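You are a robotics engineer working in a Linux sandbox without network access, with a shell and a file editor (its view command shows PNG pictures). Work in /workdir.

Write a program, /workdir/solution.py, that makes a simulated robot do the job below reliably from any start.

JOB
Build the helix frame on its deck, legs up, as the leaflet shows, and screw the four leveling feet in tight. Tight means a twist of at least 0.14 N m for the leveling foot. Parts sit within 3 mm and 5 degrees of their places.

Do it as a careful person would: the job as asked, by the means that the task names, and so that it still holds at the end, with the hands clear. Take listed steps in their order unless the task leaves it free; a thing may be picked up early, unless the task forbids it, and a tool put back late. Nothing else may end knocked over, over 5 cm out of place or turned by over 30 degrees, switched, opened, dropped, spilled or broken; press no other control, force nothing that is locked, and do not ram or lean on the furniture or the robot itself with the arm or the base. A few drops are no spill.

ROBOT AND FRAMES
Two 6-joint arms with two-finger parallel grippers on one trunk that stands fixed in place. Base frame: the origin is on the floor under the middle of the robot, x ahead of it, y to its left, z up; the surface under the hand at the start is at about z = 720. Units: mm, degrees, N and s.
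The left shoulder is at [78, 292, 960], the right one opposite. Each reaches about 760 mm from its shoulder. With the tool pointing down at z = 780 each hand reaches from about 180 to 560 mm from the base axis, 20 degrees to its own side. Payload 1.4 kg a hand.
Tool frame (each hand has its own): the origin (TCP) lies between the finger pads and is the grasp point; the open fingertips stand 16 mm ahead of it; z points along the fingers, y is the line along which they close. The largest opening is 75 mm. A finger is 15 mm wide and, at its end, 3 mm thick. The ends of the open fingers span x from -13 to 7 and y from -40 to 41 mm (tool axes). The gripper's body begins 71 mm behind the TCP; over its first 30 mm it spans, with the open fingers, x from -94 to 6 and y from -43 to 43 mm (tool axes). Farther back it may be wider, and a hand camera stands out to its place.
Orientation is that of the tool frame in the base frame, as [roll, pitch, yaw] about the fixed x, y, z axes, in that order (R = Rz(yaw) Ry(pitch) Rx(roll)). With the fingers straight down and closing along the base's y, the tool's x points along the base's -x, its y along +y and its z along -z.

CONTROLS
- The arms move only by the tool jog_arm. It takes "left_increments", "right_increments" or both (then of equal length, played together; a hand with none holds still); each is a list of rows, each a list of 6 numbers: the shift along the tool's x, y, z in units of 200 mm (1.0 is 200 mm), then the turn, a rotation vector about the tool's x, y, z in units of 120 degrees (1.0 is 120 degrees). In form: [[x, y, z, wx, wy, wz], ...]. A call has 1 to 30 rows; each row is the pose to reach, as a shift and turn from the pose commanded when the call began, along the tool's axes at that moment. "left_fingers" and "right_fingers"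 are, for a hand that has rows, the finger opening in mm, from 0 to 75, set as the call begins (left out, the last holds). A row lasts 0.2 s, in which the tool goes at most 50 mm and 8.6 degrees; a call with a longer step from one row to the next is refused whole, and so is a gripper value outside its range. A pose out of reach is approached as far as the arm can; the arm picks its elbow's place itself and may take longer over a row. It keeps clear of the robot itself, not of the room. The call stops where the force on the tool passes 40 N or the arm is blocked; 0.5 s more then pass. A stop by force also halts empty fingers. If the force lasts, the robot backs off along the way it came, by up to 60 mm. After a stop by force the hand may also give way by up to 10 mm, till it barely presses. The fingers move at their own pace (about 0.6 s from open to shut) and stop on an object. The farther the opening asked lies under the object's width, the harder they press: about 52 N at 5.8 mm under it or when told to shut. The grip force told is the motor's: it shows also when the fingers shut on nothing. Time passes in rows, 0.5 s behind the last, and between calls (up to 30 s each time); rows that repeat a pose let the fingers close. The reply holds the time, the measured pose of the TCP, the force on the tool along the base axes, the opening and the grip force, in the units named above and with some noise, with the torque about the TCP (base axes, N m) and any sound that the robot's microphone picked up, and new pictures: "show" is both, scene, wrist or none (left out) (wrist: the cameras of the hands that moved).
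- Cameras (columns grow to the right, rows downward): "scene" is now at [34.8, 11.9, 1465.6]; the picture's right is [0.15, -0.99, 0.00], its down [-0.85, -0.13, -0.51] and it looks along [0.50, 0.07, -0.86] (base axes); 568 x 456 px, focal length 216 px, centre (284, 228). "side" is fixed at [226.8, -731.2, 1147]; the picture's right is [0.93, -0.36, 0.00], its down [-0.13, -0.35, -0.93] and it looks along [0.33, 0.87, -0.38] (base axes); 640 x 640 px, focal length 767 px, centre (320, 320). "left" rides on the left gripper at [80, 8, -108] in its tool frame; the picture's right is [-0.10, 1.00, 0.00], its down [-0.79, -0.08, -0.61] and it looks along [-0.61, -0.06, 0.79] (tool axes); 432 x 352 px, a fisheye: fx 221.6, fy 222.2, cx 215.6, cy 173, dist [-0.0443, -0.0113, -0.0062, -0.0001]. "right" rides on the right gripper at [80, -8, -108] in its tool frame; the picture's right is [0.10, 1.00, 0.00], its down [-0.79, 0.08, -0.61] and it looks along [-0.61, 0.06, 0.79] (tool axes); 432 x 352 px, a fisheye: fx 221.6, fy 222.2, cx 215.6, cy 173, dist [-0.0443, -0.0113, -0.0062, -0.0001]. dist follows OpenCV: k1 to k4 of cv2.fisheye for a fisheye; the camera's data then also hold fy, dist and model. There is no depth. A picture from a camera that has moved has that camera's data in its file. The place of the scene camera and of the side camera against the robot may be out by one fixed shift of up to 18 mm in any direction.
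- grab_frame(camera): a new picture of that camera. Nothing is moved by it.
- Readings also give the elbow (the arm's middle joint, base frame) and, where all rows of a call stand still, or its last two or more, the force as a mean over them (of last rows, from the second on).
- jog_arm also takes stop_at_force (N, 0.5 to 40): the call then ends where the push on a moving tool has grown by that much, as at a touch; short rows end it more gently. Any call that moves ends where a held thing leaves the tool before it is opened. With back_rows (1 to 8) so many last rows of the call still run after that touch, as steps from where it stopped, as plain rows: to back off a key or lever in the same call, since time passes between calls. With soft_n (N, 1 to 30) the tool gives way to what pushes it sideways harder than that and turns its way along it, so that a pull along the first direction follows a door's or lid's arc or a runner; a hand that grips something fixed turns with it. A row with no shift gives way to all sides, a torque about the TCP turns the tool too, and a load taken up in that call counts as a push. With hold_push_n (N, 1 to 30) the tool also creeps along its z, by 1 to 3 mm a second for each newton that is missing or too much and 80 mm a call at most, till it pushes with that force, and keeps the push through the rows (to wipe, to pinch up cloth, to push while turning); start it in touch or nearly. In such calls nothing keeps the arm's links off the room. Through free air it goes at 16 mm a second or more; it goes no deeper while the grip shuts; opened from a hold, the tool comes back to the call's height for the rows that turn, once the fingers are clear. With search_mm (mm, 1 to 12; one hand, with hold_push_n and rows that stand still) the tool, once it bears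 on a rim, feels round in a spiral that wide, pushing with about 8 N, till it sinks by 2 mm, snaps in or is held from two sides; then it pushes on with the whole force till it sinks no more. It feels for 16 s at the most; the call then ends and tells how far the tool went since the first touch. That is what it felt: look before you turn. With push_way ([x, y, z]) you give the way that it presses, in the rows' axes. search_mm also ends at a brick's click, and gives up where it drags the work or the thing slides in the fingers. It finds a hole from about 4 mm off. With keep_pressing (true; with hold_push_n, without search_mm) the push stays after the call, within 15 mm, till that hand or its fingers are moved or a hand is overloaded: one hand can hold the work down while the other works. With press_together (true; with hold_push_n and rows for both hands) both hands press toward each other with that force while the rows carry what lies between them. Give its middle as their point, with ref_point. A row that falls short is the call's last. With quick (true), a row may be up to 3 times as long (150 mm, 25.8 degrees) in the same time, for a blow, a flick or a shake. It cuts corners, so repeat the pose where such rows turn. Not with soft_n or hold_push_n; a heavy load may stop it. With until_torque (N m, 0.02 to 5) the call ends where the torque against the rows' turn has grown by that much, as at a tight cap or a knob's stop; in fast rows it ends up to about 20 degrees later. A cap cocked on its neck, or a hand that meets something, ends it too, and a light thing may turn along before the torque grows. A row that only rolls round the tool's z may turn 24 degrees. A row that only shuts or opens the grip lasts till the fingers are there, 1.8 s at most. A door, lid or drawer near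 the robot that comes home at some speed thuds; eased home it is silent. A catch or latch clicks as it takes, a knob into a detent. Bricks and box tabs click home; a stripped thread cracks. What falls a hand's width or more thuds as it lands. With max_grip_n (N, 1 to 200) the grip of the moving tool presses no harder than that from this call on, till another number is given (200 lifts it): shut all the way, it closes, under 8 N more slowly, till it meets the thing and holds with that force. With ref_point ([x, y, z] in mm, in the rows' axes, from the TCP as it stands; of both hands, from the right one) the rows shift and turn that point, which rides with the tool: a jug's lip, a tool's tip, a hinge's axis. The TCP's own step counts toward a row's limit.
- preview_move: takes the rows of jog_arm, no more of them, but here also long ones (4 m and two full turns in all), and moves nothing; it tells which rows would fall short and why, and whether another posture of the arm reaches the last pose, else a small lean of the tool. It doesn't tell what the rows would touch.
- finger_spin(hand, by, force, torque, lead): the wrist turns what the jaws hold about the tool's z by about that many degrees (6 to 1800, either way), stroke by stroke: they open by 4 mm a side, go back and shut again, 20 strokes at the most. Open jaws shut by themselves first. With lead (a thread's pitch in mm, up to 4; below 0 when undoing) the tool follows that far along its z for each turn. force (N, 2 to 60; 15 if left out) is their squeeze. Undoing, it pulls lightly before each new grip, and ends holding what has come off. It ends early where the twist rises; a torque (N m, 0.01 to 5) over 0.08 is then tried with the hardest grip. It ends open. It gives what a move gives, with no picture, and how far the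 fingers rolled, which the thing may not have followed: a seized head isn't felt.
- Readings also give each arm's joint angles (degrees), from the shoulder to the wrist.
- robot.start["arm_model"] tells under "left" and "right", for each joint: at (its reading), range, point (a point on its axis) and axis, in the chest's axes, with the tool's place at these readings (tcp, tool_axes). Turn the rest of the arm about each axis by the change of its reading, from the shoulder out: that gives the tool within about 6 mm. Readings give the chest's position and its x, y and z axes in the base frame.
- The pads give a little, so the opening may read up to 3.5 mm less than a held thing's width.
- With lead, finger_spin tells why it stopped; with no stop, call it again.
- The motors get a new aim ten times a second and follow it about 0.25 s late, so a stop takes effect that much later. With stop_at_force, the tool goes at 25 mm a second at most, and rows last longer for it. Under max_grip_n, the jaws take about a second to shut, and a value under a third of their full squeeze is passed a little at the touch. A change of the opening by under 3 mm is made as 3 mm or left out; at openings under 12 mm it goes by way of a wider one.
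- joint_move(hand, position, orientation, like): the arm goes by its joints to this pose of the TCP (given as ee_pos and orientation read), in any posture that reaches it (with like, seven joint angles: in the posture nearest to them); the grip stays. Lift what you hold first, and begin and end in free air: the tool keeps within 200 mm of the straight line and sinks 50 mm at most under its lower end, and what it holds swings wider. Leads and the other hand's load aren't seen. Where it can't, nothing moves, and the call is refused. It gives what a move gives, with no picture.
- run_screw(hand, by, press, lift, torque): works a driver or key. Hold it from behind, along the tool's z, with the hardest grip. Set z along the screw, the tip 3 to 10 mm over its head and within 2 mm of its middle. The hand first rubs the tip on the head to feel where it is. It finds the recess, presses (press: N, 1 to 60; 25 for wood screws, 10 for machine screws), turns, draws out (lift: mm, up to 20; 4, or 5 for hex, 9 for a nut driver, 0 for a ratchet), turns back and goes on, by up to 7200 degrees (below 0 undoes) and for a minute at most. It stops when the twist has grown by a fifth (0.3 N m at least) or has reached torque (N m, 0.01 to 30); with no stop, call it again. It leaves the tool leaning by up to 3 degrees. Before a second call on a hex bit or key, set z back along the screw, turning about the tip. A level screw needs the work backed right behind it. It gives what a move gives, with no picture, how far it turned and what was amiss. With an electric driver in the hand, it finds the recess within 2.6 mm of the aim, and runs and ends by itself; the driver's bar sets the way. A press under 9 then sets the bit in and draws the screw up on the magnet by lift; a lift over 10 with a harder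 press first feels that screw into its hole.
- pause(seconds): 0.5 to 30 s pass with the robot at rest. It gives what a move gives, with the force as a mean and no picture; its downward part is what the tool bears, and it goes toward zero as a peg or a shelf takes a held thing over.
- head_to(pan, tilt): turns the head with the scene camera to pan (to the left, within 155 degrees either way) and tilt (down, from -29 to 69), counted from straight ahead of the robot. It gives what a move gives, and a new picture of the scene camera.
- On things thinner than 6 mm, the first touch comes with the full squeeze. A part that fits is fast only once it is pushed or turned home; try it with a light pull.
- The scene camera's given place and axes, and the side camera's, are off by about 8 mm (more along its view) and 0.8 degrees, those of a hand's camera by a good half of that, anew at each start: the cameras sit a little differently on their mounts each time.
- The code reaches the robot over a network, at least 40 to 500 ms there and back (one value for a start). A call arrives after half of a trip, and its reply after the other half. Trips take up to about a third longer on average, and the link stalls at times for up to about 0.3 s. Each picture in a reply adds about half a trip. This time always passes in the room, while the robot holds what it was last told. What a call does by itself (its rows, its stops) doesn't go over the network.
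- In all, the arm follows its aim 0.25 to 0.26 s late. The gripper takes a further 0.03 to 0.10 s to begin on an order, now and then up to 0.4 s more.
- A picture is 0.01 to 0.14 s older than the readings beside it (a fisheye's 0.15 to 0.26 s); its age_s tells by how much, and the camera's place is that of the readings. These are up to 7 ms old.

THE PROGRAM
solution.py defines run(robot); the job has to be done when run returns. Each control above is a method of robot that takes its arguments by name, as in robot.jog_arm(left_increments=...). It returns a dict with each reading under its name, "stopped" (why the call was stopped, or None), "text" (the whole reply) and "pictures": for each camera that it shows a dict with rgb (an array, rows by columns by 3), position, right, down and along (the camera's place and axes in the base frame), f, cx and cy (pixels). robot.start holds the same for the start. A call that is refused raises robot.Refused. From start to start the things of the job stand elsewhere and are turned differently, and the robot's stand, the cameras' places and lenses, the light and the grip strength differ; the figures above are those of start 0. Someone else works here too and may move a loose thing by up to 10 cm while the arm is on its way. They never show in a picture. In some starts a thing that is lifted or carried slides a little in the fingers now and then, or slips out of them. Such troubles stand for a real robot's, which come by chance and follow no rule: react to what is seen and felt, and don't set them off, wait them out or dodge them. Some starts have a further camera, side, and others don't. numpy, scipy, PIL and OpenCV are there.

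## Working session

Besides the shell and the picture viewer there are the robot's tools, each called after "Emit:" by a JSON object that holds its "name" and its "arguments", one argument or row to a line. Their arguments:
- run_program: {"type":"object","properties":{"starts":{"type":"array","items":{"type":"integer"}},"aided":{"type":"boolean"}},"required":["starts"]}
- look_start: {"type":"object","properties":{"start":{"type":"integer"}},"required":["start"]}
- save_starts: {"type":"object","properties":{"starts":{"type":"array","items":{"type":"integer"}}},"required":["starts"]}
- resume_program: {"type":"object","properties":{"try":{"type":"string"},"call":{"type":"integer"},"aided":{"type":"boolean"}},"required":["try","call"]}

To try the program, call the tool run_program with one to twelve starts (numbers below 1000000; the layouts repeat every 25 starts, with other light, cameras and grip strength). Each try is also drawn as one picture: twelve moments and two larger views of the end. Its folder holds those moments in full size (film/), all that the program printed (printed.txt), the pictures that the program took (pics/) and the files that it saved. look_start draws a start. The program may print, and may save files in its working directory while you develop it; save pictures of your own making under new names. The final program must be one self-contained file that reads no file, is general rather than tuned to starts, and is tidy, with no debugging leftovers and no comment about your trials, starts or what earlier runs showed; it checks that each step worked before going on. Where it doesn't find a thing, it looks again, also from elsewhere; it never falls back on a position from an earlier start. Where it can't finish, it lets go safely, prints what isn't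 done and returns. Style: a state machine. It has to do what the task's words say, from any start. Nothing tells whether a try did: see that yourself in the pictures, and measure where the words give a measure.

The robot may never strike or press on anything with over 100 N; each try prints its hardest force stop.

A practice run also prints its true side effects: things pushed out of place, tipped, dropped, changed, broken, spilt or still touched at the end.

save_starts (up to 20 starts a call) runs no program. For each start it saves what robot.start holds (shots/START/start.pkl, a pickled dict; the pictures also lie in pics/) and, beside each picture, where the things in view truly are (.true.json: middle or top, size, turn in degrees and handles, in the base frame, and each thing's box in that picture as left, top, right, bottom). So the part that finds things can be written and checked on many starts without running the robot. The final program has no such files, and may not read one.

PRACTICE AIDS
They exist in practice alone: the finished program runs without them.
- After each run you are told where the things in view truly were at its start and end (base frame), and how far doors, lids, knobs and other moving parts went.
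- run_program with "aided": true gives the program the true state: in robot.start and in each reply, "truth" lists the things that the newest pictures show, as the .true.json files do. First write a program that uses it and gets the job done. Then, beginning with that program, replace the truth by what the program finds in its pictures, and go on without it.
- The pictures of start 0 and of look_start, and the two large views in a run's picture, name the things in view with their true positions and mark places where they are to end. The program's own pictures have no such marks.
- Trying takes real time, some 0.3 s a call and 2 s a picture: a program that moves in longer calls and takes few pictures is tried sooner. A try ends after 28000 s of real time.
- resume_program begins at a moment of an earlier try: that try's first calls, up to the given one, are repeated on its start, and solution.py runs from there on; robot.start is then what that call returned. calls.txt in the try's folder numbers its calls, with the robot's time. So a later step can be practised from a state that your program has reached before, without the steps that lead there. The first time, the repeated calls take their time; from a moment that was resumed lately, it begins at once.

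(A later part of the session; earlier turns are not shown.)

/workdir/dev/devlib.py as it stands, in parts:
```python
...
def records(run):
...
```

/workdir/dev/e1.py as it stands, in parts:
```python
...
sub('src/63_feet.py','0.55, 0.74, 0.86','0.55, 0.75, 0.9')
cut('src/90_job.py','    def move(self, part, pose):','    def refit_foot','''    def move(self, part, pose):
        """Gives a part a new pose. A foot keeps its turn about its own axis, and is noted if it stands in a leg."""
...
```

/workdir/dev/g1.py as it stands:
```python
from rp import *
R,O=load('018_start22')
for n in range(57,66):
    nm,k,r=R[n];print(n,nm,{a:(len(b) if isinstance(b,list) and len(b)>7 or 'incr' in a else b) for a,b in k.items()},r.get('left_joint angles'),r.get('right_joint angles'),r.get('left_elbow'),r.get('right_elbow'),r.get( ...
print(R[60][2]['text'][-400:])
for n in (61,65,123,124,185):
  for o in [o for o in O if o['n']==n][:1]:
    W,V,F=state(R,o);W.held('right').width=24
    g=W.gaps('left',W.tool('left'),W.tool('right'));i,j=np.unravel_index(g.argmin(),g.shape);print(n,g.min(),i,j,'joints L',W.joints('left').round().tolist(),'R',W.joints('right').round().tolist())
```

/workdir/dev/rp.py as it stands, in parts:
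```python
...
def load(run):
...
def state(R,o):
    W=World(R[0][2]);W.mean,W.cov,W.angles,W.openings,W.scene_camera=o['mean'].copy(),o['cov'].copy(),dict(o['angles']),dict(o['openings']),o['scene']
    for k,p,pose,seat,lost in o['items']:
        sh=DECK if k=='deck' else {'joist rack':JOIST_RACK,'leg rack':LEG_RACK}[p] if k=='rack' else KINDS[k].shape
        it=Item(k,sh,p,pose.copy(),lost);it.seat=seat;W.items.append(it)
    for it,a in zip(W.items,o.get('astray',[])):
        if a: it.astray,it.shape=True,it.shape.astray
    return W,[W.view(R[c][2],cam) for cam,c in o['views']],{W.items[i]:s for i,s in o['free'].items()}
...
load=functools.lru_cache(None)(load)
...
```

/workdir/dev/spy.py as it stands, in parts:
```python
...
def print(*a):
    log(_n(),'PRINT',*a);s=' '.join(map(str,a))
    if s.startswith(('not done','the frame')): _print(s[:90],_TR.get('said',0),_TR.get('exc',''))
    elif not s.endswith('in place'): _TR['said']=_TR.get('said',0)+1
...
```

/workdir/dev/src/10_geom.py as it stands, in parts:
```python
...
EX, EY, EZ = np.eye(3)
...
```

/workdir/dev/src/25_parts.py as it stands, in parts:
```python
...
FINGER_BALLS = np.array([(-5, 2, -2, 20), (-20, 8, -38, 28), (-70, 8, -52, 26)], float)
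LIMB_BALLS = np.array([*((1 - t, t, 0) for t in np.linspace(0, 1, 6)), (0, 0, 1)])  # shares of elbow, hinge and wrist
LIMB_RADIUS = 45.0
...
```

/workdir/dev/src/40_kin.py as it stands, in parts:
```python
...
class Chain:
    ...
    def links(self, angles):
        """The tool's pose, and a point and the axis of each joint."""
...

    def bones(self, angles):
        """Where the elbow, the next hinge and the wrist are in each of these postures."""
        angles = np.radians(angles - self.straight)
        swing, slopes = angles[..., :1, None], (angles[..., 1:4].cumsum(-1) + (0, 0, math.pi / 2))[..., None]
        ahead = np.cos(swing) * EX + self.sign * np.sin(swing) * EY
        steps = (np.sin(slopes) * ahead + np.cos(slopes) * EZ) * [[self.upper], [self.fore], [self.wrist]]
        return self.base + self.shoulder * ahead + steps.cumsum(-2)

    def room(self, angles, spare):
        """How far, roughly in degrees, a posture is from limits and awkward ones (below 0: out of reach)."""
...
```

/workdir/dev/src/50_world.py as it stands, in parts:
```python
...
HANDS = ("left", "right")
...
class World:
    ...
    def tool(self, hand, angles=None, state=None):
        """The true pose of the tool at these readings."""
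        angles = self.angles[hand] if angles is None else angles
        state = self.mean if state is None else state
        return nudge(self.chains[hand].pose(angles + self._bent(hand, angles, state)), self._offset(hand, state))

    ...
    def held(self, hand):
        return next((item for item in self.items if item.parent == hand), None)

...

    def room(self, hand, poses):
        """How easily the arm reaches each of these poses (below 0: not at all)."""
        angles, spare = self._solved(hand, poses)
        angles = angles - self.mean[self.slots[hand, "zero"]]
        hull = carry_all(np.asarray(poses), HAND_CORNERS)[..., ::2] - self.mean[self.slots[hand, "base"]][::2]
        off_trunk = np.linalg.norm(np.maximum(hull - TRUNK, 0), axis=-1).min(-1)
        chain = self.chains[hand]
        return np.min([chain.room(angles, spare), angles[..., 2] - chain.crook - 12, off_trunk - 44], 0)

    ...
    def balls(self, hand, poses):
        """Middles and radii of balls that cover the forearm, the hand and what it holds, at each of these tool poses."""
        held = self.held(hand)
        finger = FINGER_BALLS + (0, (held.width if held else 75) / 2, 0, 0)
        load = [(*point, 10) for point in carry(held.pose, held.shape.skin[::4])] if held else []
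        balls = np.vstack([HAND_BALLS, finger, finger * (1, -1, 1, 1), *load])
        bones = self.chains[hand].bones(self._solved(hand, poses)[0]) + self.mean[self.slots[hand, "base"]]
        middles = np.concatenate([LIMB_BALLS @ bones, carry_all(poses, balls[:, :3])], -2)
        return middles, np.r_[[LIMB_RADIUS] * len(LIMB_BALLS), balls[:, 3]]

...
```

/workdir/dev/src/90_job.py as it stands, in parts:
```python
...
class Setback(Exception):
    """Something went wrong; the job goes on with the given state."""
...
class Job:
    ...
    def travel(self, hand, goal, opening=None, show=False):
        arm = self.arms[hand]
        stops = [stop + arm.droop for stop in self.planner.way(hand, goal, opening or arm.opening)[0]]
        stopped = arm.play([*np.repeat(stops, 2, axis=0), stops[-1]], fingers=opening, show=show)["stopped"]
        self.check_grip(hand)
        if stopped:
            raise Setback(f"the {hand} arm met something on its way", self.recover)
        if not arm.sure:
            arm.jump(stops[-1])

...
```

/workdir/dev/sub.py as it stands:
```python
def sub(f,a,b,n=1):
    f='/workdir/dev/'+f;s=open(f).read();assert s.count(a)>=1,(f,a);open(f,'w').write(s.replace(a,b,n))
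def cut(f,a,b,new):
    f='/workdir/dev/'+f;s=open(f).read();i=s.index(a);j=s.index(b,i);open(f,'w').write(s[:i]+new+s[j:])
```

```bash
cd /workdir/dev; python3 g1.py 2>&1 | cut -c1-420; cat devlib.py | head -40; cat spy.py rec.py
```

```text
57 jog_arm {'right_increments': 12} [-3.4, -3.2, 0.0, 107.8, 75.0, 88.0, -2.4] [6.2, 44.8, 0.0, 67.2, 66.7, 88.7, 4.8] [65.1, 300.2, 1223.8] [265.1, -278.0, 1147.1] [275.2, 308.8, 979.2] [473.8, -247.8, 870.1]
58 jog_arm {'show': 'wrist', 'right_increments': 13} [-3.4, -3.2, 0.0, 107.8, 75.0, 88.0, -2.4] [1.3, 34.7, 0.0, 84.7, 60.7, 89.3, 88.7] [65.1, 300.2, 1223.8] [230.0, -296.1, 1177.0] [275.1, 308.8, 979.1] [470.2, -244.8, 869.4]
59 jog_arm {'left_fingers': 75.0, 'show': 'wrist', 'left_increments': 26} [73.0, 43.0, 0.0, 63.0, 46.2, 139.0, 52.2] [1.3, 34.6, 0.0, 84.7, 60.7, 89.3, 88.7] [118.0, 109.1, 1153.0] [230.0, -296.1, 1177.0] [312.1, -172.8, 945.8] [470.4, -245.0, 869.7]
60 joint_move {'hand': 'left', 'position': [351.12662854601456, -232.30411276953498, 897.6268497826048], 'orientation': [-174.147865237506, 59.674092270270805, 176.60098239450159], 'like': [71.3277474674405, 56.016031428295555, 0.0, 54.90177690149728, 29.356373914055435, 139.22820762625207, 45.76871402836507]} [72.6, 44.7, 0.0, 62.1, 42.4, 140.0, 47.3] [1.0, 34.7, 0.0, 84.7, 60.7, 89.2, 88.6] [122.0, 103.9, 1148.0] [
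61 grab_frame {'camera': 'left'} None None None None None None
62 grab_frame {'camera': 'left'} None None None None None None
63 jog_arm {'show': 'wrist', 'right_increments': 16} [72.6, 44.8, 0.0, 62.1, 42.4, 140.0, 47.3] [1.0, 34.7, 0.0, 84.8, 60.7, 89.2, 88.6] [122.0, 103.9, 1147.1] [229.9, -296.9, 1177.1] [322.6, -180.5, 941.5] [471.0, -246.2, 869.3]
64 jog_arm {'show': 'wrist', 'right_increments': 16} [72.6, 44.8, 0.0, 62.2, 42.4, 140.0, 47.3] [1.1, 34.7, 0.0, 86.2, 59.7, 89.3, 88.8] [122.0, 103.9, 1147.1] [229.9, -296.9, 1177.1] [322.6, -180.5, 941.5] [466.9, -246.3, 863.0]
65 grab_frame {'camera': 'left'} None None None None None None
ight_grasp_force: 58.1
right_joint angles: [1.0, 34.7, 0.0, 84.7, 60.7, 89.2, 88.6]
right_elbow: [229.9, -296.9, 1177.1]
the left forearm leant on something, up to 13 N
chest position: [-0.0, -0.0, 960.0]
chest axes: [[1.0, 0.0, 0.0], [0.0, 1.0, 0.0], [0.0, 0.0, 1.0]]
head pan, tilt: [-13.7, 60.5]
stops so far: 1
stopped (right hand): the arm was blocked; the commanded pose is now the measured one
61 65.25858794524223 11 2 joints L [[59.0, 295.0, 920.0], [65.0, 276.0, 961.0], [121.0, 98.0, 1148.0], [196.0, -142.0, 1135.0], [218.0, -210.0, 1091.0], [237.0, -181.0, 1052.0]] R [[63.0, -301.0, 918.0], [83.0, -300.0, 959.0], [233.0, -297.0, 1176.0], [476.0, -293.0, 1108.0], [515.0, -292.0, 1034.0], [476.0, -293.0, 999.0]]
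65 65.75115362092691 11 2 joints L [[59.0, 295.0, 921.0], [65.0, 276.0, 962.0], [120.0, 99.0, 1150.0], [196.0, -142.0, 1136.0], [217.0, -210.0, 1092.0], [236.0, -181.0, 1053.0]] R [[63.0, -301.0, 918.0], [83.0, -300.0, 959.0], [233.0, -297.0, 1176.0], [474.0, -293.0, 1102.0], [513.0, -292.0, 1027.0], [473.0, -292.0, 992.0]]
124 71.49736776816212 11 2 joints L [[58.0, 295.0, 922.0], [64.0, 276.0, 963.0], [123.0, 93.0, 1144.0], [200.0, -146.0, 1122.0], [222.0, -215.0, 1080.0], [240.0, -189.0, 1038.0]] R [[63.0, -301.0, 918.0], [83.0, -301.0, 959.0], [235.0, -298.0, 1174.0], [476.0, -294.0, 1099.0], [516.0, -293.0, 1025.0], [477.0, -293.0, 990.0]]
185 56.195318036846885 11 2 joints L [[58.0, 296.0, 922.0], [65.0, 277.0, 963.0], [121.0, 107.0, 1157.0], [201.0, -132.0, 1155.0], [224.0, -201.0, 1113.0], [243.0, -172.0, 1073.0]] R [[63.0, -301.0, 918.0], [83.0, -301.0, 959.0], [236.0, -300.0, 1174.0], [477.0, -298.0, 1101.0], [516.0, -298.0, 1027.0], [477.0, -297.0, 992.0]]
import glob, json, pickle, os, sys
def source(skip=()):
    return '\n\n'.join(open(f).read() for f in sorted(glob.glob('/workdir/dev/src/*.py')) if os.path.basename(f)[:2] not in skip)
for _f in sorted(glob.glob('/workdir/dev/src/*.py')):
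    exec(compile(open(_f).read(),_f,'exec'))
np.set_printoptions(precision=2,suppress=True,linewidth=170)
def loadpic(base):
    p=json.load(open(base+'.json')); p['rgb']=cv2.imread(base+'.png')[:,:,::-1].copy(); return p
def things(s):
    seen={}
    for f in sorted(glob.glob(f'/workdir/shots/{s}/pics/*.true.json')):
        for t in json.load(open(f))['things']: seen[(t['name'],tuple(t['centre']))]=t
    return list(seen.values())
def overlay(fit,v=0,sc=2):
    view=fit.views[v]
    im=cv2.resize(view.rgb[:,:,::-1],None,fx=sc,fy=sc,interpolation=cv2.INTER_CUBIC).copy()
    scene=fit.layout(fit.x)
    for k,t in fit.traces:
        if k!=v: continue
        uv=view.project(carry(scene[v][t.index][1],t.points))
        for p,g in zip(uv,t.good):
            c=np.rint((p+0.5)*sc-0.5).astype(int)
            cv2.circle(im,(int(c[0]),int(c[1])),1,(0,200,0) if g else (255,0,255),-1)
    return im
def sheet(ims,cols,path='/tmp/a.png'):
    h=max(i.shape[0] for i in ims);w=max(i.shape[1] for i in ims)
    out=np.zeros((h*(-(-len(ims)//cols)),w*cols,3),np.uint8)
    for k,i in enumerate(ims): out[k//cols*h:k//cols*h+i.shape[0],k%cols*w:k%cols*w+i.shape[1]]=i
    cv2.imwrite(path,out)
def records(run):
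    import glob
    d=run if os.path.isdir(str(run)) else glob.glob(f'/workdir/runs/{run}*')[0]
    out=[];f=open(d+'/rec.pkl','rb')
    while True:
        try: n,k,r=pickle.load(f)
        except Exception: break
        for p in (r.get('pictures') or {}).values(): p['rgb']=cv2.imdecode(p['rgb'],1)
        out.append((n,k,r))
    return out
# dev only: logging wrappers
import sys as _sys, traceback as _tb
_J=[None]
def _n(): return getattr(_J[0].robot,'n',0)
def _f(a): return '['+' '.join(f'{v:.1f}' for v in np.ravel(a))+']'
_NAMES={'long joist':'long joist','cross joist':'cross joist','leg':'frame leg','foot':'leveling foot'}
_MID={'long joist':-23.5,'cross joist':-20,'leg':-50,'foot':-6}
_TR={}
def _truth(part):
    """error of the estimate against the truth, relative to the deck"""
    tr=_TR.get('last');dk=_TR.get('deck')
    if not tr or not dk or part.kind not in _NAMES: return ''
    W=_J[0].world;D=planar(*dk['centre'][:2],720,dk['yaw']);E=W.frame('deck')
    if abs(wrap(yaw_of(D)-yaw_of(E)))>90: D=D@turn(z=180)
    P=D@inv(E)@W.pose(part);c=carry(P,(0,0,_MID[part.kind]))
    ts=[t for t in tr if t['name']==_NAMES[part.kind]]
    if not ts: return 'T none'
    t=min(ts,key=lambda t:norm(c-t['centre']))
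    return f"T est-true {_f(c-t['centre'])} z{t['centre'][2]:.0f} tilt {t['tilt']}/{np.degrees(np.arccos(np.clip(P[2,2],-1,1))):.0f}"
class Recorder2(Recorder):
    def __getattr__(self,name):
        c=Recorder.__getattr__(self,name)
        def call(**k):
            r=c(**k)
            if r.get('truth') and r.get('pictures'):
                _TR['last']=r['truth']
                for t in r['truth']:
                    if t['name']=='frame deck': _TR['deck']=t
            for p in (r.get('pictures') or {}).values(): p['call']=self.n
            if 'clock' in r: _TR['clock']=r['clock']
            extra=[l for l in r.get('text','').split('\n') if l and not l.startswith(('left','right','clock','chest','head','stops so far'))]
            if name!='grab_frame' and (extra or r.get('stopped')): log(self.n,'  !',name,r.get('stopped'),str(extra)[:300])
            return r
        return call
def _wrap_state(name):
    o=getattr(Job,name)
    def f(self):
        r=self.route;x=''
        if name in('take','carry_on') and r: x=f'{r.part.kind} {r.hand} seat {r.seat} stop {r.stop} passed {r.passed} score {r.score:.1f}'+(f' grasp {r.grasp} w{KINDS[r.part.kind].widths[r.grasp]} {_f(KINDS[r.part.kind].grasps[r.grasp][:3,2:].T)} axis {_f(self.world.pose(r.part)[:3,2])}' if name=='take' else '')
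        log(_n(),f"== {name} t={_TR.get('clock',0):.0f} cpu={_tm.process_time():.0f} tries={self.tries}",x)
        try: return o(self)
        except Setback: raise
        except Exception as e:
            log(_n(),'EXC',_tb.format_exc());_TR['exc']=_TR.get('exc',0)+1;raise
    f.__name__=name;setattr(Job,name,f)
for _s in 'survey turn_head take_stock search study draw_deck choose take carry_on lay_down hand_over bring seat let_go screw tighten recover give_up finish'.split(): _wrap_state(_s)
_oo=World.measure;_oa=World.accept
_OBS=None if globals().get('OFFLINE') else open('obs.stream','wb')
_ov=World.view
def _view(self,reply,camera):
    v=_ov(self,reply,camera);v.call=reply['pictures'][camera].get('call',0);return v
World.view=_view
def _measure(self,views,free=None,wide=False):
    if _OBS:
        _pk.dump(dict(n=_n(),mean=self.mean,cov=self.cov.astype(np.float32),angles=self.angles,openings=self.openings,wide=wide,items=[(i.kind,i.parent,i.pose,i.seat,i.lost) for i in self.items],astray=[i.astray for i in self.items],edge=_J[0].planner.edge,
            views=[(v.camera,v.call) for v in views],free={self.items.index(i):s for i,s in (free or {}).items()},scene=self.scene_camera),_OBS);_OBS.flush()
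    f=_oo(self,views,free,wide);f.free=free;f.wide=wide;f.prev=_TR.get('prev');_TR['prev']=(_n(),[round(f.amount[i]) for i in free or {}]);return f
def _accept(self,f):
    views,free=f.views,f.free
    h=views[0].camera;b=inv(self.frame('deck'))@self.frame(h+' camera');old={i:i.pose for i in free or {}}
    _oa(self,f)
    log(_n(),'look',h[0],'+'*(len(views)-1),'W'*f.wide,'ok' if f.sound else 'UNSOUND','%.2f/%d'%f.support(view=0),'inn',_f(gap(b,inv(self.frame('deck'))@self.frame(h+' camera'))),
        *[f'| {i.kind} {f.share[i]:.2f}/{f.amount[i]:.0f} d{_f(gap(np.eye(4),inv(old[i])@i.pose))} {_truth(i)}' for i in free or {}],*([f'vs {_TR["prev"][1]}' if not f.wide else f'vs {f.prev[1]}'] if free and _TR['prev'][0]==_n() and (f.prev or [0])[0]==_n() or free and not f.wide and _TR['prev'][1]!=[round(f.amount[i]) for i in free] else []))
    return f
World.measure=_measure;World.accept=_accept
_om=Job.move
def _move(self,foot,pose):
    b=self.world.pose(foot);_om(self,foot,pose);log(_n(),'  moved',foot.kind,_f(gap(b,self.world.pose(foot))),_truth(foot))
Job.move=_move
_of=fit_known_foot
def fit_known_foot(*a):
    p,s=_of(*a);log('    fit_known',len(a[0]),a[2:],'%.2f'%s,'' if p is None else _f(p[:3,2:].T));return p,s
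_off=find_feet
def find_feet(*a):
    r=_off(*a);log('    find_feet',len(a[0]),_f(a[2]),a[3],*['%.2f%s'%(s,_f(p[:3,3])) for p,s in r[:7]]);return r
_ofw=fit_wood
def fit_wood(*a):
    p,s,e=_ofw(*a);log('    fit_wood','%.2f %.0f'%(s,e),_f(gap(a[3],p)),_f(p[:3].T));return p,s,e
_oex=Job.examine
def _examine(self,part,pose):
    r=_oex(self,part,pose);log(_n(),'  examine',part.kind,r,_f(pose[:3,3]));return r
Job.examine=_examine
_omt=Planner.meeting
def _meeting(self,part,stop):
    T,g=_omt(self,part,stop);log(_n(),'  meeting',None if T is None else (_f(T[:3,2:].T),g,KINDS[part.kind].widths[g],_f((T@part.pose@KINDS[part.kind].grasps[g])[:3,2])));return T,g
Planner.meeting=_meeting
_omi=Job.misfit;_LM=[None]
def _misfit(self,part,seat):
    m=_omi(self,part,seat)
    if _LM[0]!=(_n(),_f(m)):
        _LM[0]=(_n(),_f(m));log(_n(),'  misfit',_f(m),'F',_f(self.arms[part.parent].reply[part.parent+'_contact_force']) if part.parent in HANDS else '')
    return m
Job.misfit=_misfit
_oc=Job.clasp
def _clasp(self,hand,grasp):
    part=self.part;e=gap(self.world.pose(part)@KINDS[part.kind].grasps[grasp],self.arms[hand].tool);ok=_oc(self,hand,grasp);log(_n(),'  clasp',ok,self.arms[hand].opening,'err',_f(e));return ok
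Job.clasp=_clasp
_ot=Arm.torque;_LT=[None]
def _torque(self,point):
    t=_ot(self,point)
    if _LT[0]!=_n(): _LT[0]=_n();log(_n(),'  torque %.2f'%t,int(_J[0].part.turned),'lag6 %.1f'%(self.aim-self.angles)[5],'F',_f(self.reply[self.hand+'_contact_force']),self.opening)
    return t
Arm.torque=_torque
_ost=Planner.stroke
def _stroke(self,foot):
    r=_ost(self,foot);log('  stroke',r[0],r[1],r[2][:1],r[2][-1:]);return r
Planner.stroke=_stroke
_op=Planner.pull
def _pull(self):
    r=_op(self);log('  pull',self.edge,_f(self.world.frame('deck')[:2,3]),'%.1f'%yaw_of(self.world.frame('deck')),_f(r));return r
Planner.pull=_pull
_print=print
def print(*a):
    log(_n(),'PRINT',*a);s=' '.join(map(str,a))
    if s.startswith(('not done','the frame')): _print(s[:90],_TR.get('said',0),_TR.get('exc',''))
    elif not s.endswith('in place'): _TR['said']=_TR.get('said',0)+1
_ol=locate
def locate(view,base,items):
    r=_ol(view,base,items);log('  locate',base,'%.2f'%r[1]);return r
_oi=Job.__init__
def _init(self,robot): _J[0]=self;_oi(self,robot)
Job.__init__=_init
def run(robot):
    try: Job(Recorder2(robot) if not globals().get('OFFLINE') else robot).run()
    except Exception as e:
        if globals().get('OFFLINE'): raise
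        log(_tb.format_exc());_print('CRASH',repr(e)[:150])
import pickle as _pk, time as _tm
class Recorder:
    """dev only: logs every call and reply"""
    def __init__(self, robot):
        self._r=robot; self.start=robot.start; self.Refused=robot.Refused; self.f=open('rec.pkl','wb'); self.n=0
        _pk.dump(('start',{},self.slim(robot.start)),self.f); self.f.flush()
    def slim(self,r):
        r=dict(r)
        if r.get('pictures'):
            r['pictures']={c:dict(p,rgb=cv2.imencode('.png',np.ascontiguousarray(p['rgb']))[1]) for c,p in r['pictures'].items()}
        return r
    def __getattr__(self,name):
        def call(**k):
            r=getattr(self._r,name)(**k); self.n+=1
            _pk.dump((name,k,self.slim(r)),self.f); self.f.flush(); return r
        return call
_LOG=open('log.txt','a') if not globals().get('OFFLINE') else None
def log(*a):
    np.set_printoptions(precision=2,suppress=True,linewidth=200)
    _LOG.write(" ".join(map(str,a))+"\n");_LOG.flush()
```

```bash
cd /workdir; ls runs/018_start22 runs/018_start22/film | head -40
```

```text
runs/018_start22:
calls.txt
film
film.png
log.txt
obs.stream
pics
printed.txt
rec.pkl
solution.py

runs/018_start22/film:
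00_0s.png
01_35s.png
02_66s.png
03_95s.png
04_139s.png
05_202s.png
06_287s.png
07_402s.png
08_562s.png
09_659s.png
10_781s.png
11_876s.png
```

View /workdir/runs/018_start22/film.png

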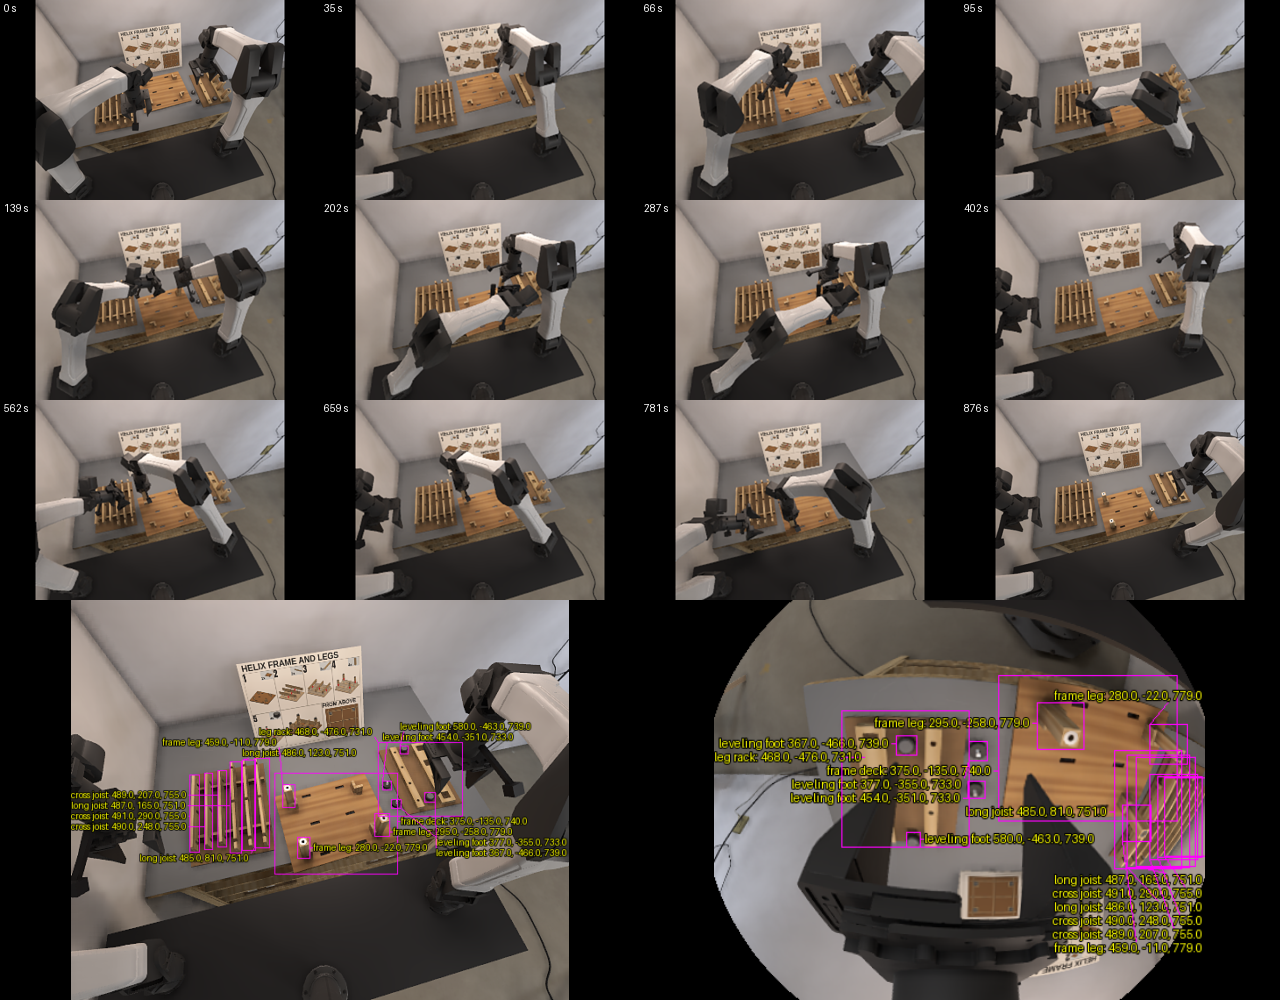

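```bash
cd /workdir/dev; python3 - <<'E'
from sub import *
sub('src/25_parts.py','''LIMB_BALLS = np.array([*((1 - t, t, 0) for t in np.linspace(0, 1, 6)), (0, 0, 1)])  # shares of elbow, hinge and wrist''',
'''LIMB_BALLS = np.array([*np.linspace((1, 0, 0, 0), (0, 1, 0, 0), 5, False),  # shares of shoulder, elbow, hinge and wrist
                       *np.linspace((0, 1, 0, 0), (0, 0, 1, 0), 6), (0, 0, 0, 1)])''')
cut('src/40_kin.py','    def bones(self','    def room(self','''    def bones(self, angles):
        """Where the shoulder, the elbow, the next hinge and the wrist are in each of these postures."""
        angles = np.radians(angles - self.straight)
        swing, slopes = angles[..., :1, None], (angles[..., 1:4].cumsum(-1) + (0, 0, math.pi / 2))[..., None]
        ahead = np.cos(swing) * EX + self.sign * np.sin(swing) * EY
        steps = (np.sin(slopes) * ahead + np.cos(slopes) * EZ) * [[self.upper], [self.fore], [self.wrist]]
        return self.base + np.concatenate([self.shoulder * ahead, steps], -2).cumsum(-2)

''')
sub('src/50_world.py','cover the forearm, the hand','cover the arm, the hand')
E
python3 g1.py 2>&1 | tail -4 | cut -c1-60; grep -n "LIMB_BALLS" src/*.py; cat mock.py
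```

```text
61 37.95840929632885 11 3 joints L [[59.0, 295.0, 920.0], [6
65 37.473200508256085 11 3 joints L [[59.0, 295.0, 921.0], [
124 36.32173900775231 11 3 joints L [[58.0, 295.0, 922.0], [
185 45.47214090911379 11 3 joints L [[58.0, 296.0, 922.0], [
src/25_parts.py:113:LIMB_BALLS = np.array([*np.linspace((1, 0, 0, 0), (0, 1, 0, 0), 5, False),  # shares of shoulder, elbow, hinge and wrist
src/50_world.py:135:        middles = np.concatenate([LIMB_BALLS @ bones, carry_all(poses, balls[:, :3])], -2)
src/50_world.py:136:        return middles, np.r_[[LIMB_RADIUS] * len(LIMB_BALLS), balls[:, 3]]
src/65_plan.py:250:            gaps, limbs = world.gaps(giver, tools[few], takers[few]), len(LIMB_BALLS)
"""kinematic mock: perfect arms and perfect sight; checks row limits and collisions.  python3 mock.py LAYOUTS"""
from devlib import *
import devlib,time,types,traceback,t15
G=devlib.__dict__
class Mock:
    class Refused(Exception): pass
    def __init__(s,n):
        s.start=pickle.load(open(f'/workdir/shots/{n}/start.pkl','rb'));s.layout=n
        s.ch={h:Chain(s.start['arm_model'][h],np.array(s.start['chest position'])) for h in HANDS}
        s.q={h:np.array(s.start[h+'_joint angles'])[JOINTS] for h in HANDS};s.op={h:75. for h in HANDS}
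        s.P={h:s.ch[h].pose(s.q[h]) for h in HANDS};s.t=0;s.n=0;s.turned=0;s.tq=0;s.state='';s.hits={};s.pics=0;s.cpu=collections.Counter()
    def reply(s,show=None):
        r={'stopped':None,'text':'','clock':s.t,'pictures':{}};s.n+=1;s.t+=.8
        for h in HANDS:
            P=s.P[h];r.update({h+'_ee_pos':P[:3,3],h+'_orientation':to_euler(P[:3,:3]),h+'_joint angles':np.insert(s.q[h],2,0),h+'_opening':s.op[h],h+'_torque':[0,0,s.tq],h+'_contact_force':np.zeros(3),h+'_grasp_force':0})
        return r
    def check(s,h,qs):
        W=s.job.world
        if not s.job.planner.fences: return
        part=s.job.part
        R=s.job.planner.relief([part])
        for q in qs:
            T=W.tool(h,q);pts=carry(T,hand_points(s.op[h]));a=R.above(pts,-2).min()
            if a<-1 and s.state!='draw_deck' and (s.caller=='travel' or s.state not in('seat','let_go') and a<-12): s.hits[s.state+' hand']=min(s.hits.get(s.state+' hand',0),round(a))
            held=W.held(h)
            if held and s.caller=='travel':
                a=R.above(carry(T@held.pose,held.shape.skin),-2).min()
                if a<3: s.hits[s.state+' part']=min(s.hits.get(s.state+' part',9),round(a))
            o=other(h);d=cKDTree(carry(W.tool(o,s.q[o]),hand_points(s.op[o]))).query(pts)[0].min()
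            if d<15 and s.caller=='travel': s.hits[s.state+' arms']=min(s.hits.get(s.state+' arms',99),round(d))
    def joint_move(s,hand,position,orientation,like):
        s.q[hand]=np.array(like)[JOINTS];s.P[hand]=s.ch[hand].pose(s.q[hand]);s.t+=1;return s.reply()
    def grab_frame(s,camera): s.pics+=1;return s.reply()
    def head_to(s,**k): return s.reply()
    def pause(s,seconds): s.t+=seconds;return s.reply()
    def jog_arm(s,quick=False,show=None,**k):
        f=sys._getframe(2);s.caller=f.f_code.co_name;s.pics+=bool(show)
        for h in HANDS:
            rows=k.get(h+'_increments')
            if rows is None: continue
            assert 1<=len(rows)<=30
            P0=s.P[h];last=P0;qs=[]
            if h+'_fingers' in k:
                o=k[h+'_fingers'];assert 0<=o<=75,o
                if o==0:
                    part=s.job.part
                    if s.state=='draw_deck': o=9
                    else:
                        kind=KINDS[part.kind];T=inv(s.job.world.pose(part))@s.job.world.tool(h)
                        o=(kind.widths[np.linalg.norm(kind.grasps-T,axis=(1,2)).argmin()] or 28)-1
                s.op[h]=o
            for r in rows:
                P=P0@rigid(rot(np.array(r[3:])*120),np.array(r[:3])*200);g=gap(last,P);m=3 if quick else 1
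                assert norm(g[:3])<=50*m and norm(g[3:])<=8.6*m,g
                if s.state in('screw','spin','tighten') and s.op[h]<35: s.turned-=g[5]
                last=P;q,sp=s.ch[h].solve(P);qs.append(q);s.t+=.2
                if sp<0 or (q<s.ch[h].limits[:,0]).any() or (q>s.ch[h].limits[:,1]).any(): s.hits[s.state+' limit']=s.hits.get(s.state+' limit',0)+1;os.environ.get('V') and sys.stdout.write(f'{s.n} lim {h} {q} {sp:.0f} {P[:3,3]}\n')
            before=dict(s.hits);s.hits={};s.check(h,qs[::2])
            if s.hits and os.environ.get('V') and 'spin hand' not in s.hits: sys.stdout.write(f"{s.n} {h} {s.hits} {[sys._getframe(k).f_code.co_name for k in (2,3,4,5)]} from {P0[:3,3]} z{P0[:3,2]} to {last[:3,3]} z{last[:3,2]} other {s.P[other(h)][:3,3]} z{s.P[other(h)][:3,2]}\n")
            s.hits={**before,**s.hits};s.q[h]=qs[-1];s.P[h]=last
            s.tq=.6 if s.state in('screw','spin','tighten') and s.turned>1440 and s.op[h]<35 else 0
        return s.reply()
class FakeView:
    def __init__(s,camera,pose): s.camera,s.pose,s.open=camera,pose,None
    def pixels(s,p):
        q=carry(inv(s.pose),p);return q[...,:2]/np.maximum(q[...,2:],1)
    def clear(s,px,m=None): return (abs(px[...,0])<1.1)&(px[...,1]>-.9)&(px[...,1]<.1)
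def patch():
    def view(self,reply,camera): return FakeView(camera,self.frame(camera+' camera'))
    def measure(self,views,free=None,wide=False):
        return types.SimpleNamespace(sound=True,views=views,share=collections.defaultdict(lambda:1.),amount=collections.defaultdict(lambda:300.))
    World.view=view;World.measure=measure;World.accept=lambda s,f:f
    def locate(view,base,items,*a):
        W=M[0].job.world
        if M[0].n>20: return W.frame(base),1.
        return dict(zip(BASES,t15.truth_frames(M[0].layout)))[base],1.
    G['locate']=locate;G['table_edge']=lambda v,d:t15.EDGE[M[0].layout]
    G['find_feet']=lambda *a:[(p,1.) for p in t15.true_feet(M[0].layout)]
    def lying(v,r,c,sp):
        P=M[0].job.world.pose(M[0].job.part);t=np.degrees(np.arccos(P[2,2].clip(-1,1)))
        t=STABLE_TILTS[abs(STABLE_TILTS-t).argmin()];P=aligned(P,unit(P[:3,2]*(1,1,0)+1e-6*EX)*np.sin(np.radians(t))+EZ*np.cos(np.radians(t)))
        P[:3,3]=resting(r)(P[None,:3,3],P[None,:3,2])[0][0]
        return P,1.
    G['fit_lying_foot']=lying
    G['fit_known_foot']=lambda v,p,*r:(p,1.)
    G['find_wood']=lambda w,part,*a:[(w.pose(part),1.)]
    G['fit_wood']=lambda w,part,v,p,s:(p,1.,1.)
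    for name in 'survey take_stock draw_deck choose take hand_over bring seat let_go screw spin tighten finish lay_down study search recover'.split():
        def wrapit(o,name):
            def f(self):
                M[0].state=name
                if name=='screw': M[0].turned=0
                r=self.route
                if name=='take': M[0].txt+=f" {r.part.kind[0] if r.part.kind!='leg' else 'g'}{r.hand[0].upper()}{'d' if r.stop is None else 'p' if r.passed else 'r' if r.stop!=r.seat else ''}{r.score:.0f}"
                if name in('hand_over','lay_down'): M[0].txt+=name[0].upper()
                if name=='seat' and len(self.eyes)<2: M[0].txt+='!'
                t=time.process_time()
                try: return o(self)
                except Setback: raise
                except Exception: M[0].txt+=traceback.format_exc()[-700:];raise KeyboardInterrupt
                finally: M[0].cpu[name]+=time.process_time()-t
            return f
        setattr(Job,name,wrapit(getattr(Job,name),name))
M=[None]
if __name__=='__main__':
    patch()
    for n in map(int,sys.argv[1:]):
        m=M[0]=Mock(n);m.txt='';said=[];G['print']=lambda *a:said.append(' '.join(map(str,a)))
        t=time.process_time();m.job=Job(m)
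        try: m.job.run()
        except KeyboardInterrupt: pass
        sys.stdout.write(f"{n} t={m.t:.0f} calls={m.n} pics={m.pics} cpu={time.process_time()-t:.0f}{m.txt} {m.hits} {[(k,round(v)) for k,v in m.cpu.most_common(3)]} {[x for x in said if not x.endswith(('in place','anew')) and not x.startswith(BASES) and 'is built' not in x][:4]}\n");sys.stdout.flush()
```

```bash
cd /workdir/dev; cat > g2.py <<'E'
from rp import *
R,O=load('018_start22')
o=[o for o in O if o['n']==61][0]
W,V,F=state(R,o);W.held('right').width=24
for h in HANDS:
    c=W.chains[h];print(h,c.bones(W.angles[h]).round(),c.links(W.angles[h])[1].round(),c.links(W.angles[h])[2],c.upper,c.fore,c.wrist,c.centre,sep='\n')
    print(W.balls(h,W.tool(h))[0][:14].round())
c=W.chains['left'];print(c.links([0,0,90,0,90,0])[1].round(),c.links([0,0,90,0,90,0])[0].round(1))
E
python3 g2.py; ls /workdir/runs/018_start22/pics | head; 
```

```text
left
[[  66.  281.  960.]
 [ 122.  104. 1148.]
 [ 197. -137. 1134.]
 [ 208. -173. 1070.]]
[[  60.  300.  919.]
 [  66.  281.  960.]
 [ 122.  104. 1148.]
 [ 197. -137. 1134.]
 [ 219. -205. 1090.]
 [ 238. -176. 1051.]]
[[ 0.    0.   -1.  ]
 [ 0.95  0.3   0.  ]
 [ 0.95  0.3   0.  ]
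 [ 0.95  0.3   0.  ]
 [ 0.26 -0.82  0.51]
 [-0.83  0.08  0.55]]
264.0221358009053
252.21605817235348
74.02296317450055
[ -44.05   -0.03 -166.26]
[[  65.  276.  961.]
 [  76.  240.  998.]
 [  88.  205. 1036.]
 [  99.  169. 1073.]
 [ 110.  133. 1111.]
 [ 121.   98. 1148.]
 [ 136.   50. 1145.]
 [ 151.    2. 1142.]
 [ 167.  -46. 1138.]
 [ 182.  -94. 1135.]
 [ 197. -142. 1132.]
 [ 208. -177. 1068.]
 [ 188. -176. 1081.]
 [ 230. -179. 1053.]]
right
[[  80. -300.  960.]
 [ 230. -297. 1177.]
 [ 473. -293. 1109.]
 [ 473. -293. 1035.]]
[[  60. -300.  919.]
 [  80. -300.  960.]
 [ 230. -297. 1177.]
 [ 473. -293. 1109.]
 [ 513. -292. 1035.]
 [ 473. -292. 1000.]]
[[ 0.    0.    1.  ]
 [-0.02  1.    0.  ]
 [-0.02  1.   -0.  ]
 [-0.02  1.   -0.  ]
 [-1.   -0.02  0.  ]
 [-0.    0.01 -1.  ]]
264.02202276968865
252.20884203373996
74.00223206464005
[ -43.97    0.07 -166.33]
[[  83. -300.  959.]
 [ 113. -299. 1002.]
 [ 142. -299. 1046.]
 [ 172. -298. 1090.]
 [ 202. -297. 1133.]
 [ 232. -297. 1177.]
 [ 280. -296. 1163.]
 [ 329. -294. 1149.]
 [ 377. -293. 1136.]
 [ 426. -292. 1122.]
 [ 474. -291. 1108.]
 [ 473. -291. 1034.]
 [ 474. -291. 1058.]
 [ 473. -291. 1008.]]
[[  60.  300.  919.]
 [  80.  300.  960.]
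 [  80.  300. 1224.]
 [ 325.  300. 1284.]
 [ 399.  300. 1323.]
 [ 434.  300. 1284.]] [[  -0.    -0.     1.   565.3]
 [  -0.     1.     0.   300.1]
 [  -1.    -0.    -0.  1239.9]
 [   0.     0.     0.     1. ]]
000_left.json
000_left.png
000_right.json
000_right.png
000_scene.json
000_scene.png
000_side.json
000_side.png
003_scene.json
003_scene.png
```

View /workdir/runs/018_start22/film/06_287s.png

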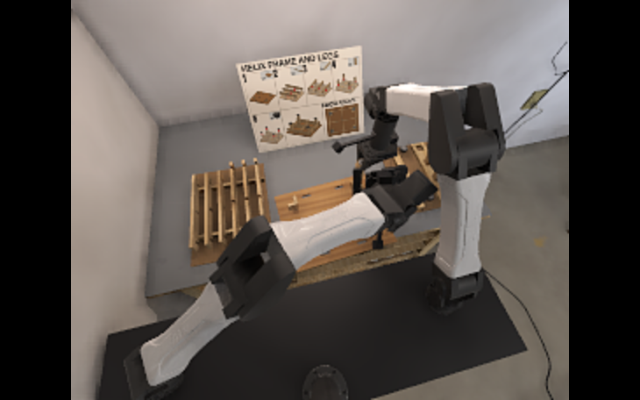

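```bash
cd /workdir/dev; python3 - <<'E'
from sub import *
sub('src/25_parts.py','''LIMB_BALLS = np.array([*np.linspace((1, 0, 0, 0), (0, 1, 0, 0), 5, False),  # shares of shoulder, elbow, hinge and wrist
                       *np.linspace((0, 1, 0, 0), (0, 0, 1, 0), 6), (0, 0, 0, 1)])''',
'''LIMB_BALLS = np.vstack([np.linspace(*np.eye(5)[:2], 5, False), np.linspace(*np.eye(5)[1:3], 6), np.eye(5)[3:]])  # shares of the bones''')
cut('src/40_kin.py','    def bones(self','    def room(self','''    def bones(self, angles):
        """Where the shoulder, the elbow, the next hinge, the wrist and its motor are in each of these postures."""
        angles = np.radians(angles - self.straight)
        slopes = (angles[..., 1:4].cumsum(-1)[..., [0, 1, 2, 2]] + (0, 0, math.pi / 2, 0))[..., None]
        ahead = np.cos(angles[..., :1, None]) * EX + self.sign * np.sin(angles[..., :1, None]) * EY
        steps = (np.sin(slopes) * ahead + np.cos(slopes) * EZ) * [[self.upper], [self.fore], [self.wrist], [45]]
        return self.base + np.concatenate([self.shoulder * ahead, steps], -2).cumsum(-2)

''')
sub('src/90_job.py','''        if stopped:
            raise Setback(f"the {hand} arm met something on its way", self.recover)
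        if not arm.sure:
''','''        if stopped or abs(arm.aim - arm.angles).max() > 7:
            raise Setback(f"the {hand} arm was held up on its way", self.recover)
        if not arm.sure:
''')
E
python3 g2.py | head -6;python3 g1.py 2>&1 | tail -4 | cut -c1-60
cat > g3.py <<'E'
# how far do joints lag after travel in past runs?
from rp import *
import re
for d in sorted(glob.glob('/workdir/runs/01[68]_*')):
    R=records(d);out=[]
    for n,(nm,k,r) in enumerate(R):
        if nm=='joint_move' and n>2:
            h=k['hand'];prev=next(R[j][2] for j in range(n-1,0,-1) if 'clock' in R[j][2] and h+'_joint angles' in R[j][2])
            out.append((n,round(abs(np.array(k['like'])-prev[h+'_joint angles']).max(),1)))
    print(d[-11:],out)
E
python3 g3.py
```

```text
left
[[  66.  281.  960.]
 [ 122.  104. 1148.]
 [ 197. -137. 1134.]
 [ 208. -173. 1070.]
 [ 220. -210. 1093.]]
61 5.167242696822598 12 4 joints L [[59.0, 295.0, 920.0], [6
65 5.182110277355832 12 4 joints L [[59.0, 295.0, 921.0], [6
124 3.7316769510123606 12 3 joints L [[58.0, 295.0, 922.0], 
185 7.862463213433699 12 4 joints L [[58.0, 296.0, 922.0], [
016_start51 [(143, np.float64(2.6))]
016_start52 [(20, np.float64(5.6)), (30, np.float64(1.1)), (33, np.float64(0.6))]
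016_start53 []
016_start54 []
016_start55 [(95, np.float64(0.7)), (101, np.float64(0.7))]
016_start57 []
016_start58 [(40, np.float64(2.7))]
016_start60 []
016_start67 [(226, np.float64(1.5)), (233, np.float64(2.2))]
016_start70 [(548, np.float64(0.8))]
016_start72 []
016_start75 []
/018_start0 []
018_start11 [(135, np.float64(2.6))]
018_start12 []
018_start14 []
018_start16 []
018_start17 []
018_start18 []
/018_start2 [(81, np.float64(2.6))]
018_start22 [(60, np.float64(16.8)), (88, np.float64(75.8)), (90, np.float64(6.5)), (92, np.float64(16.3)), (120, np.float64(74.1)), (123, np.float64(15.9)), (150, np.float64(75.2)), (152, np.float64(2.0)), (180, np.float64(74.5)), (182, np.float64(3.7)), (184, np.float64(19.2)), (214, np.float64(1.3)), (216, np.float64(8.0))]
/018_start4 []
/018_start6 []
/018_start8 []
```

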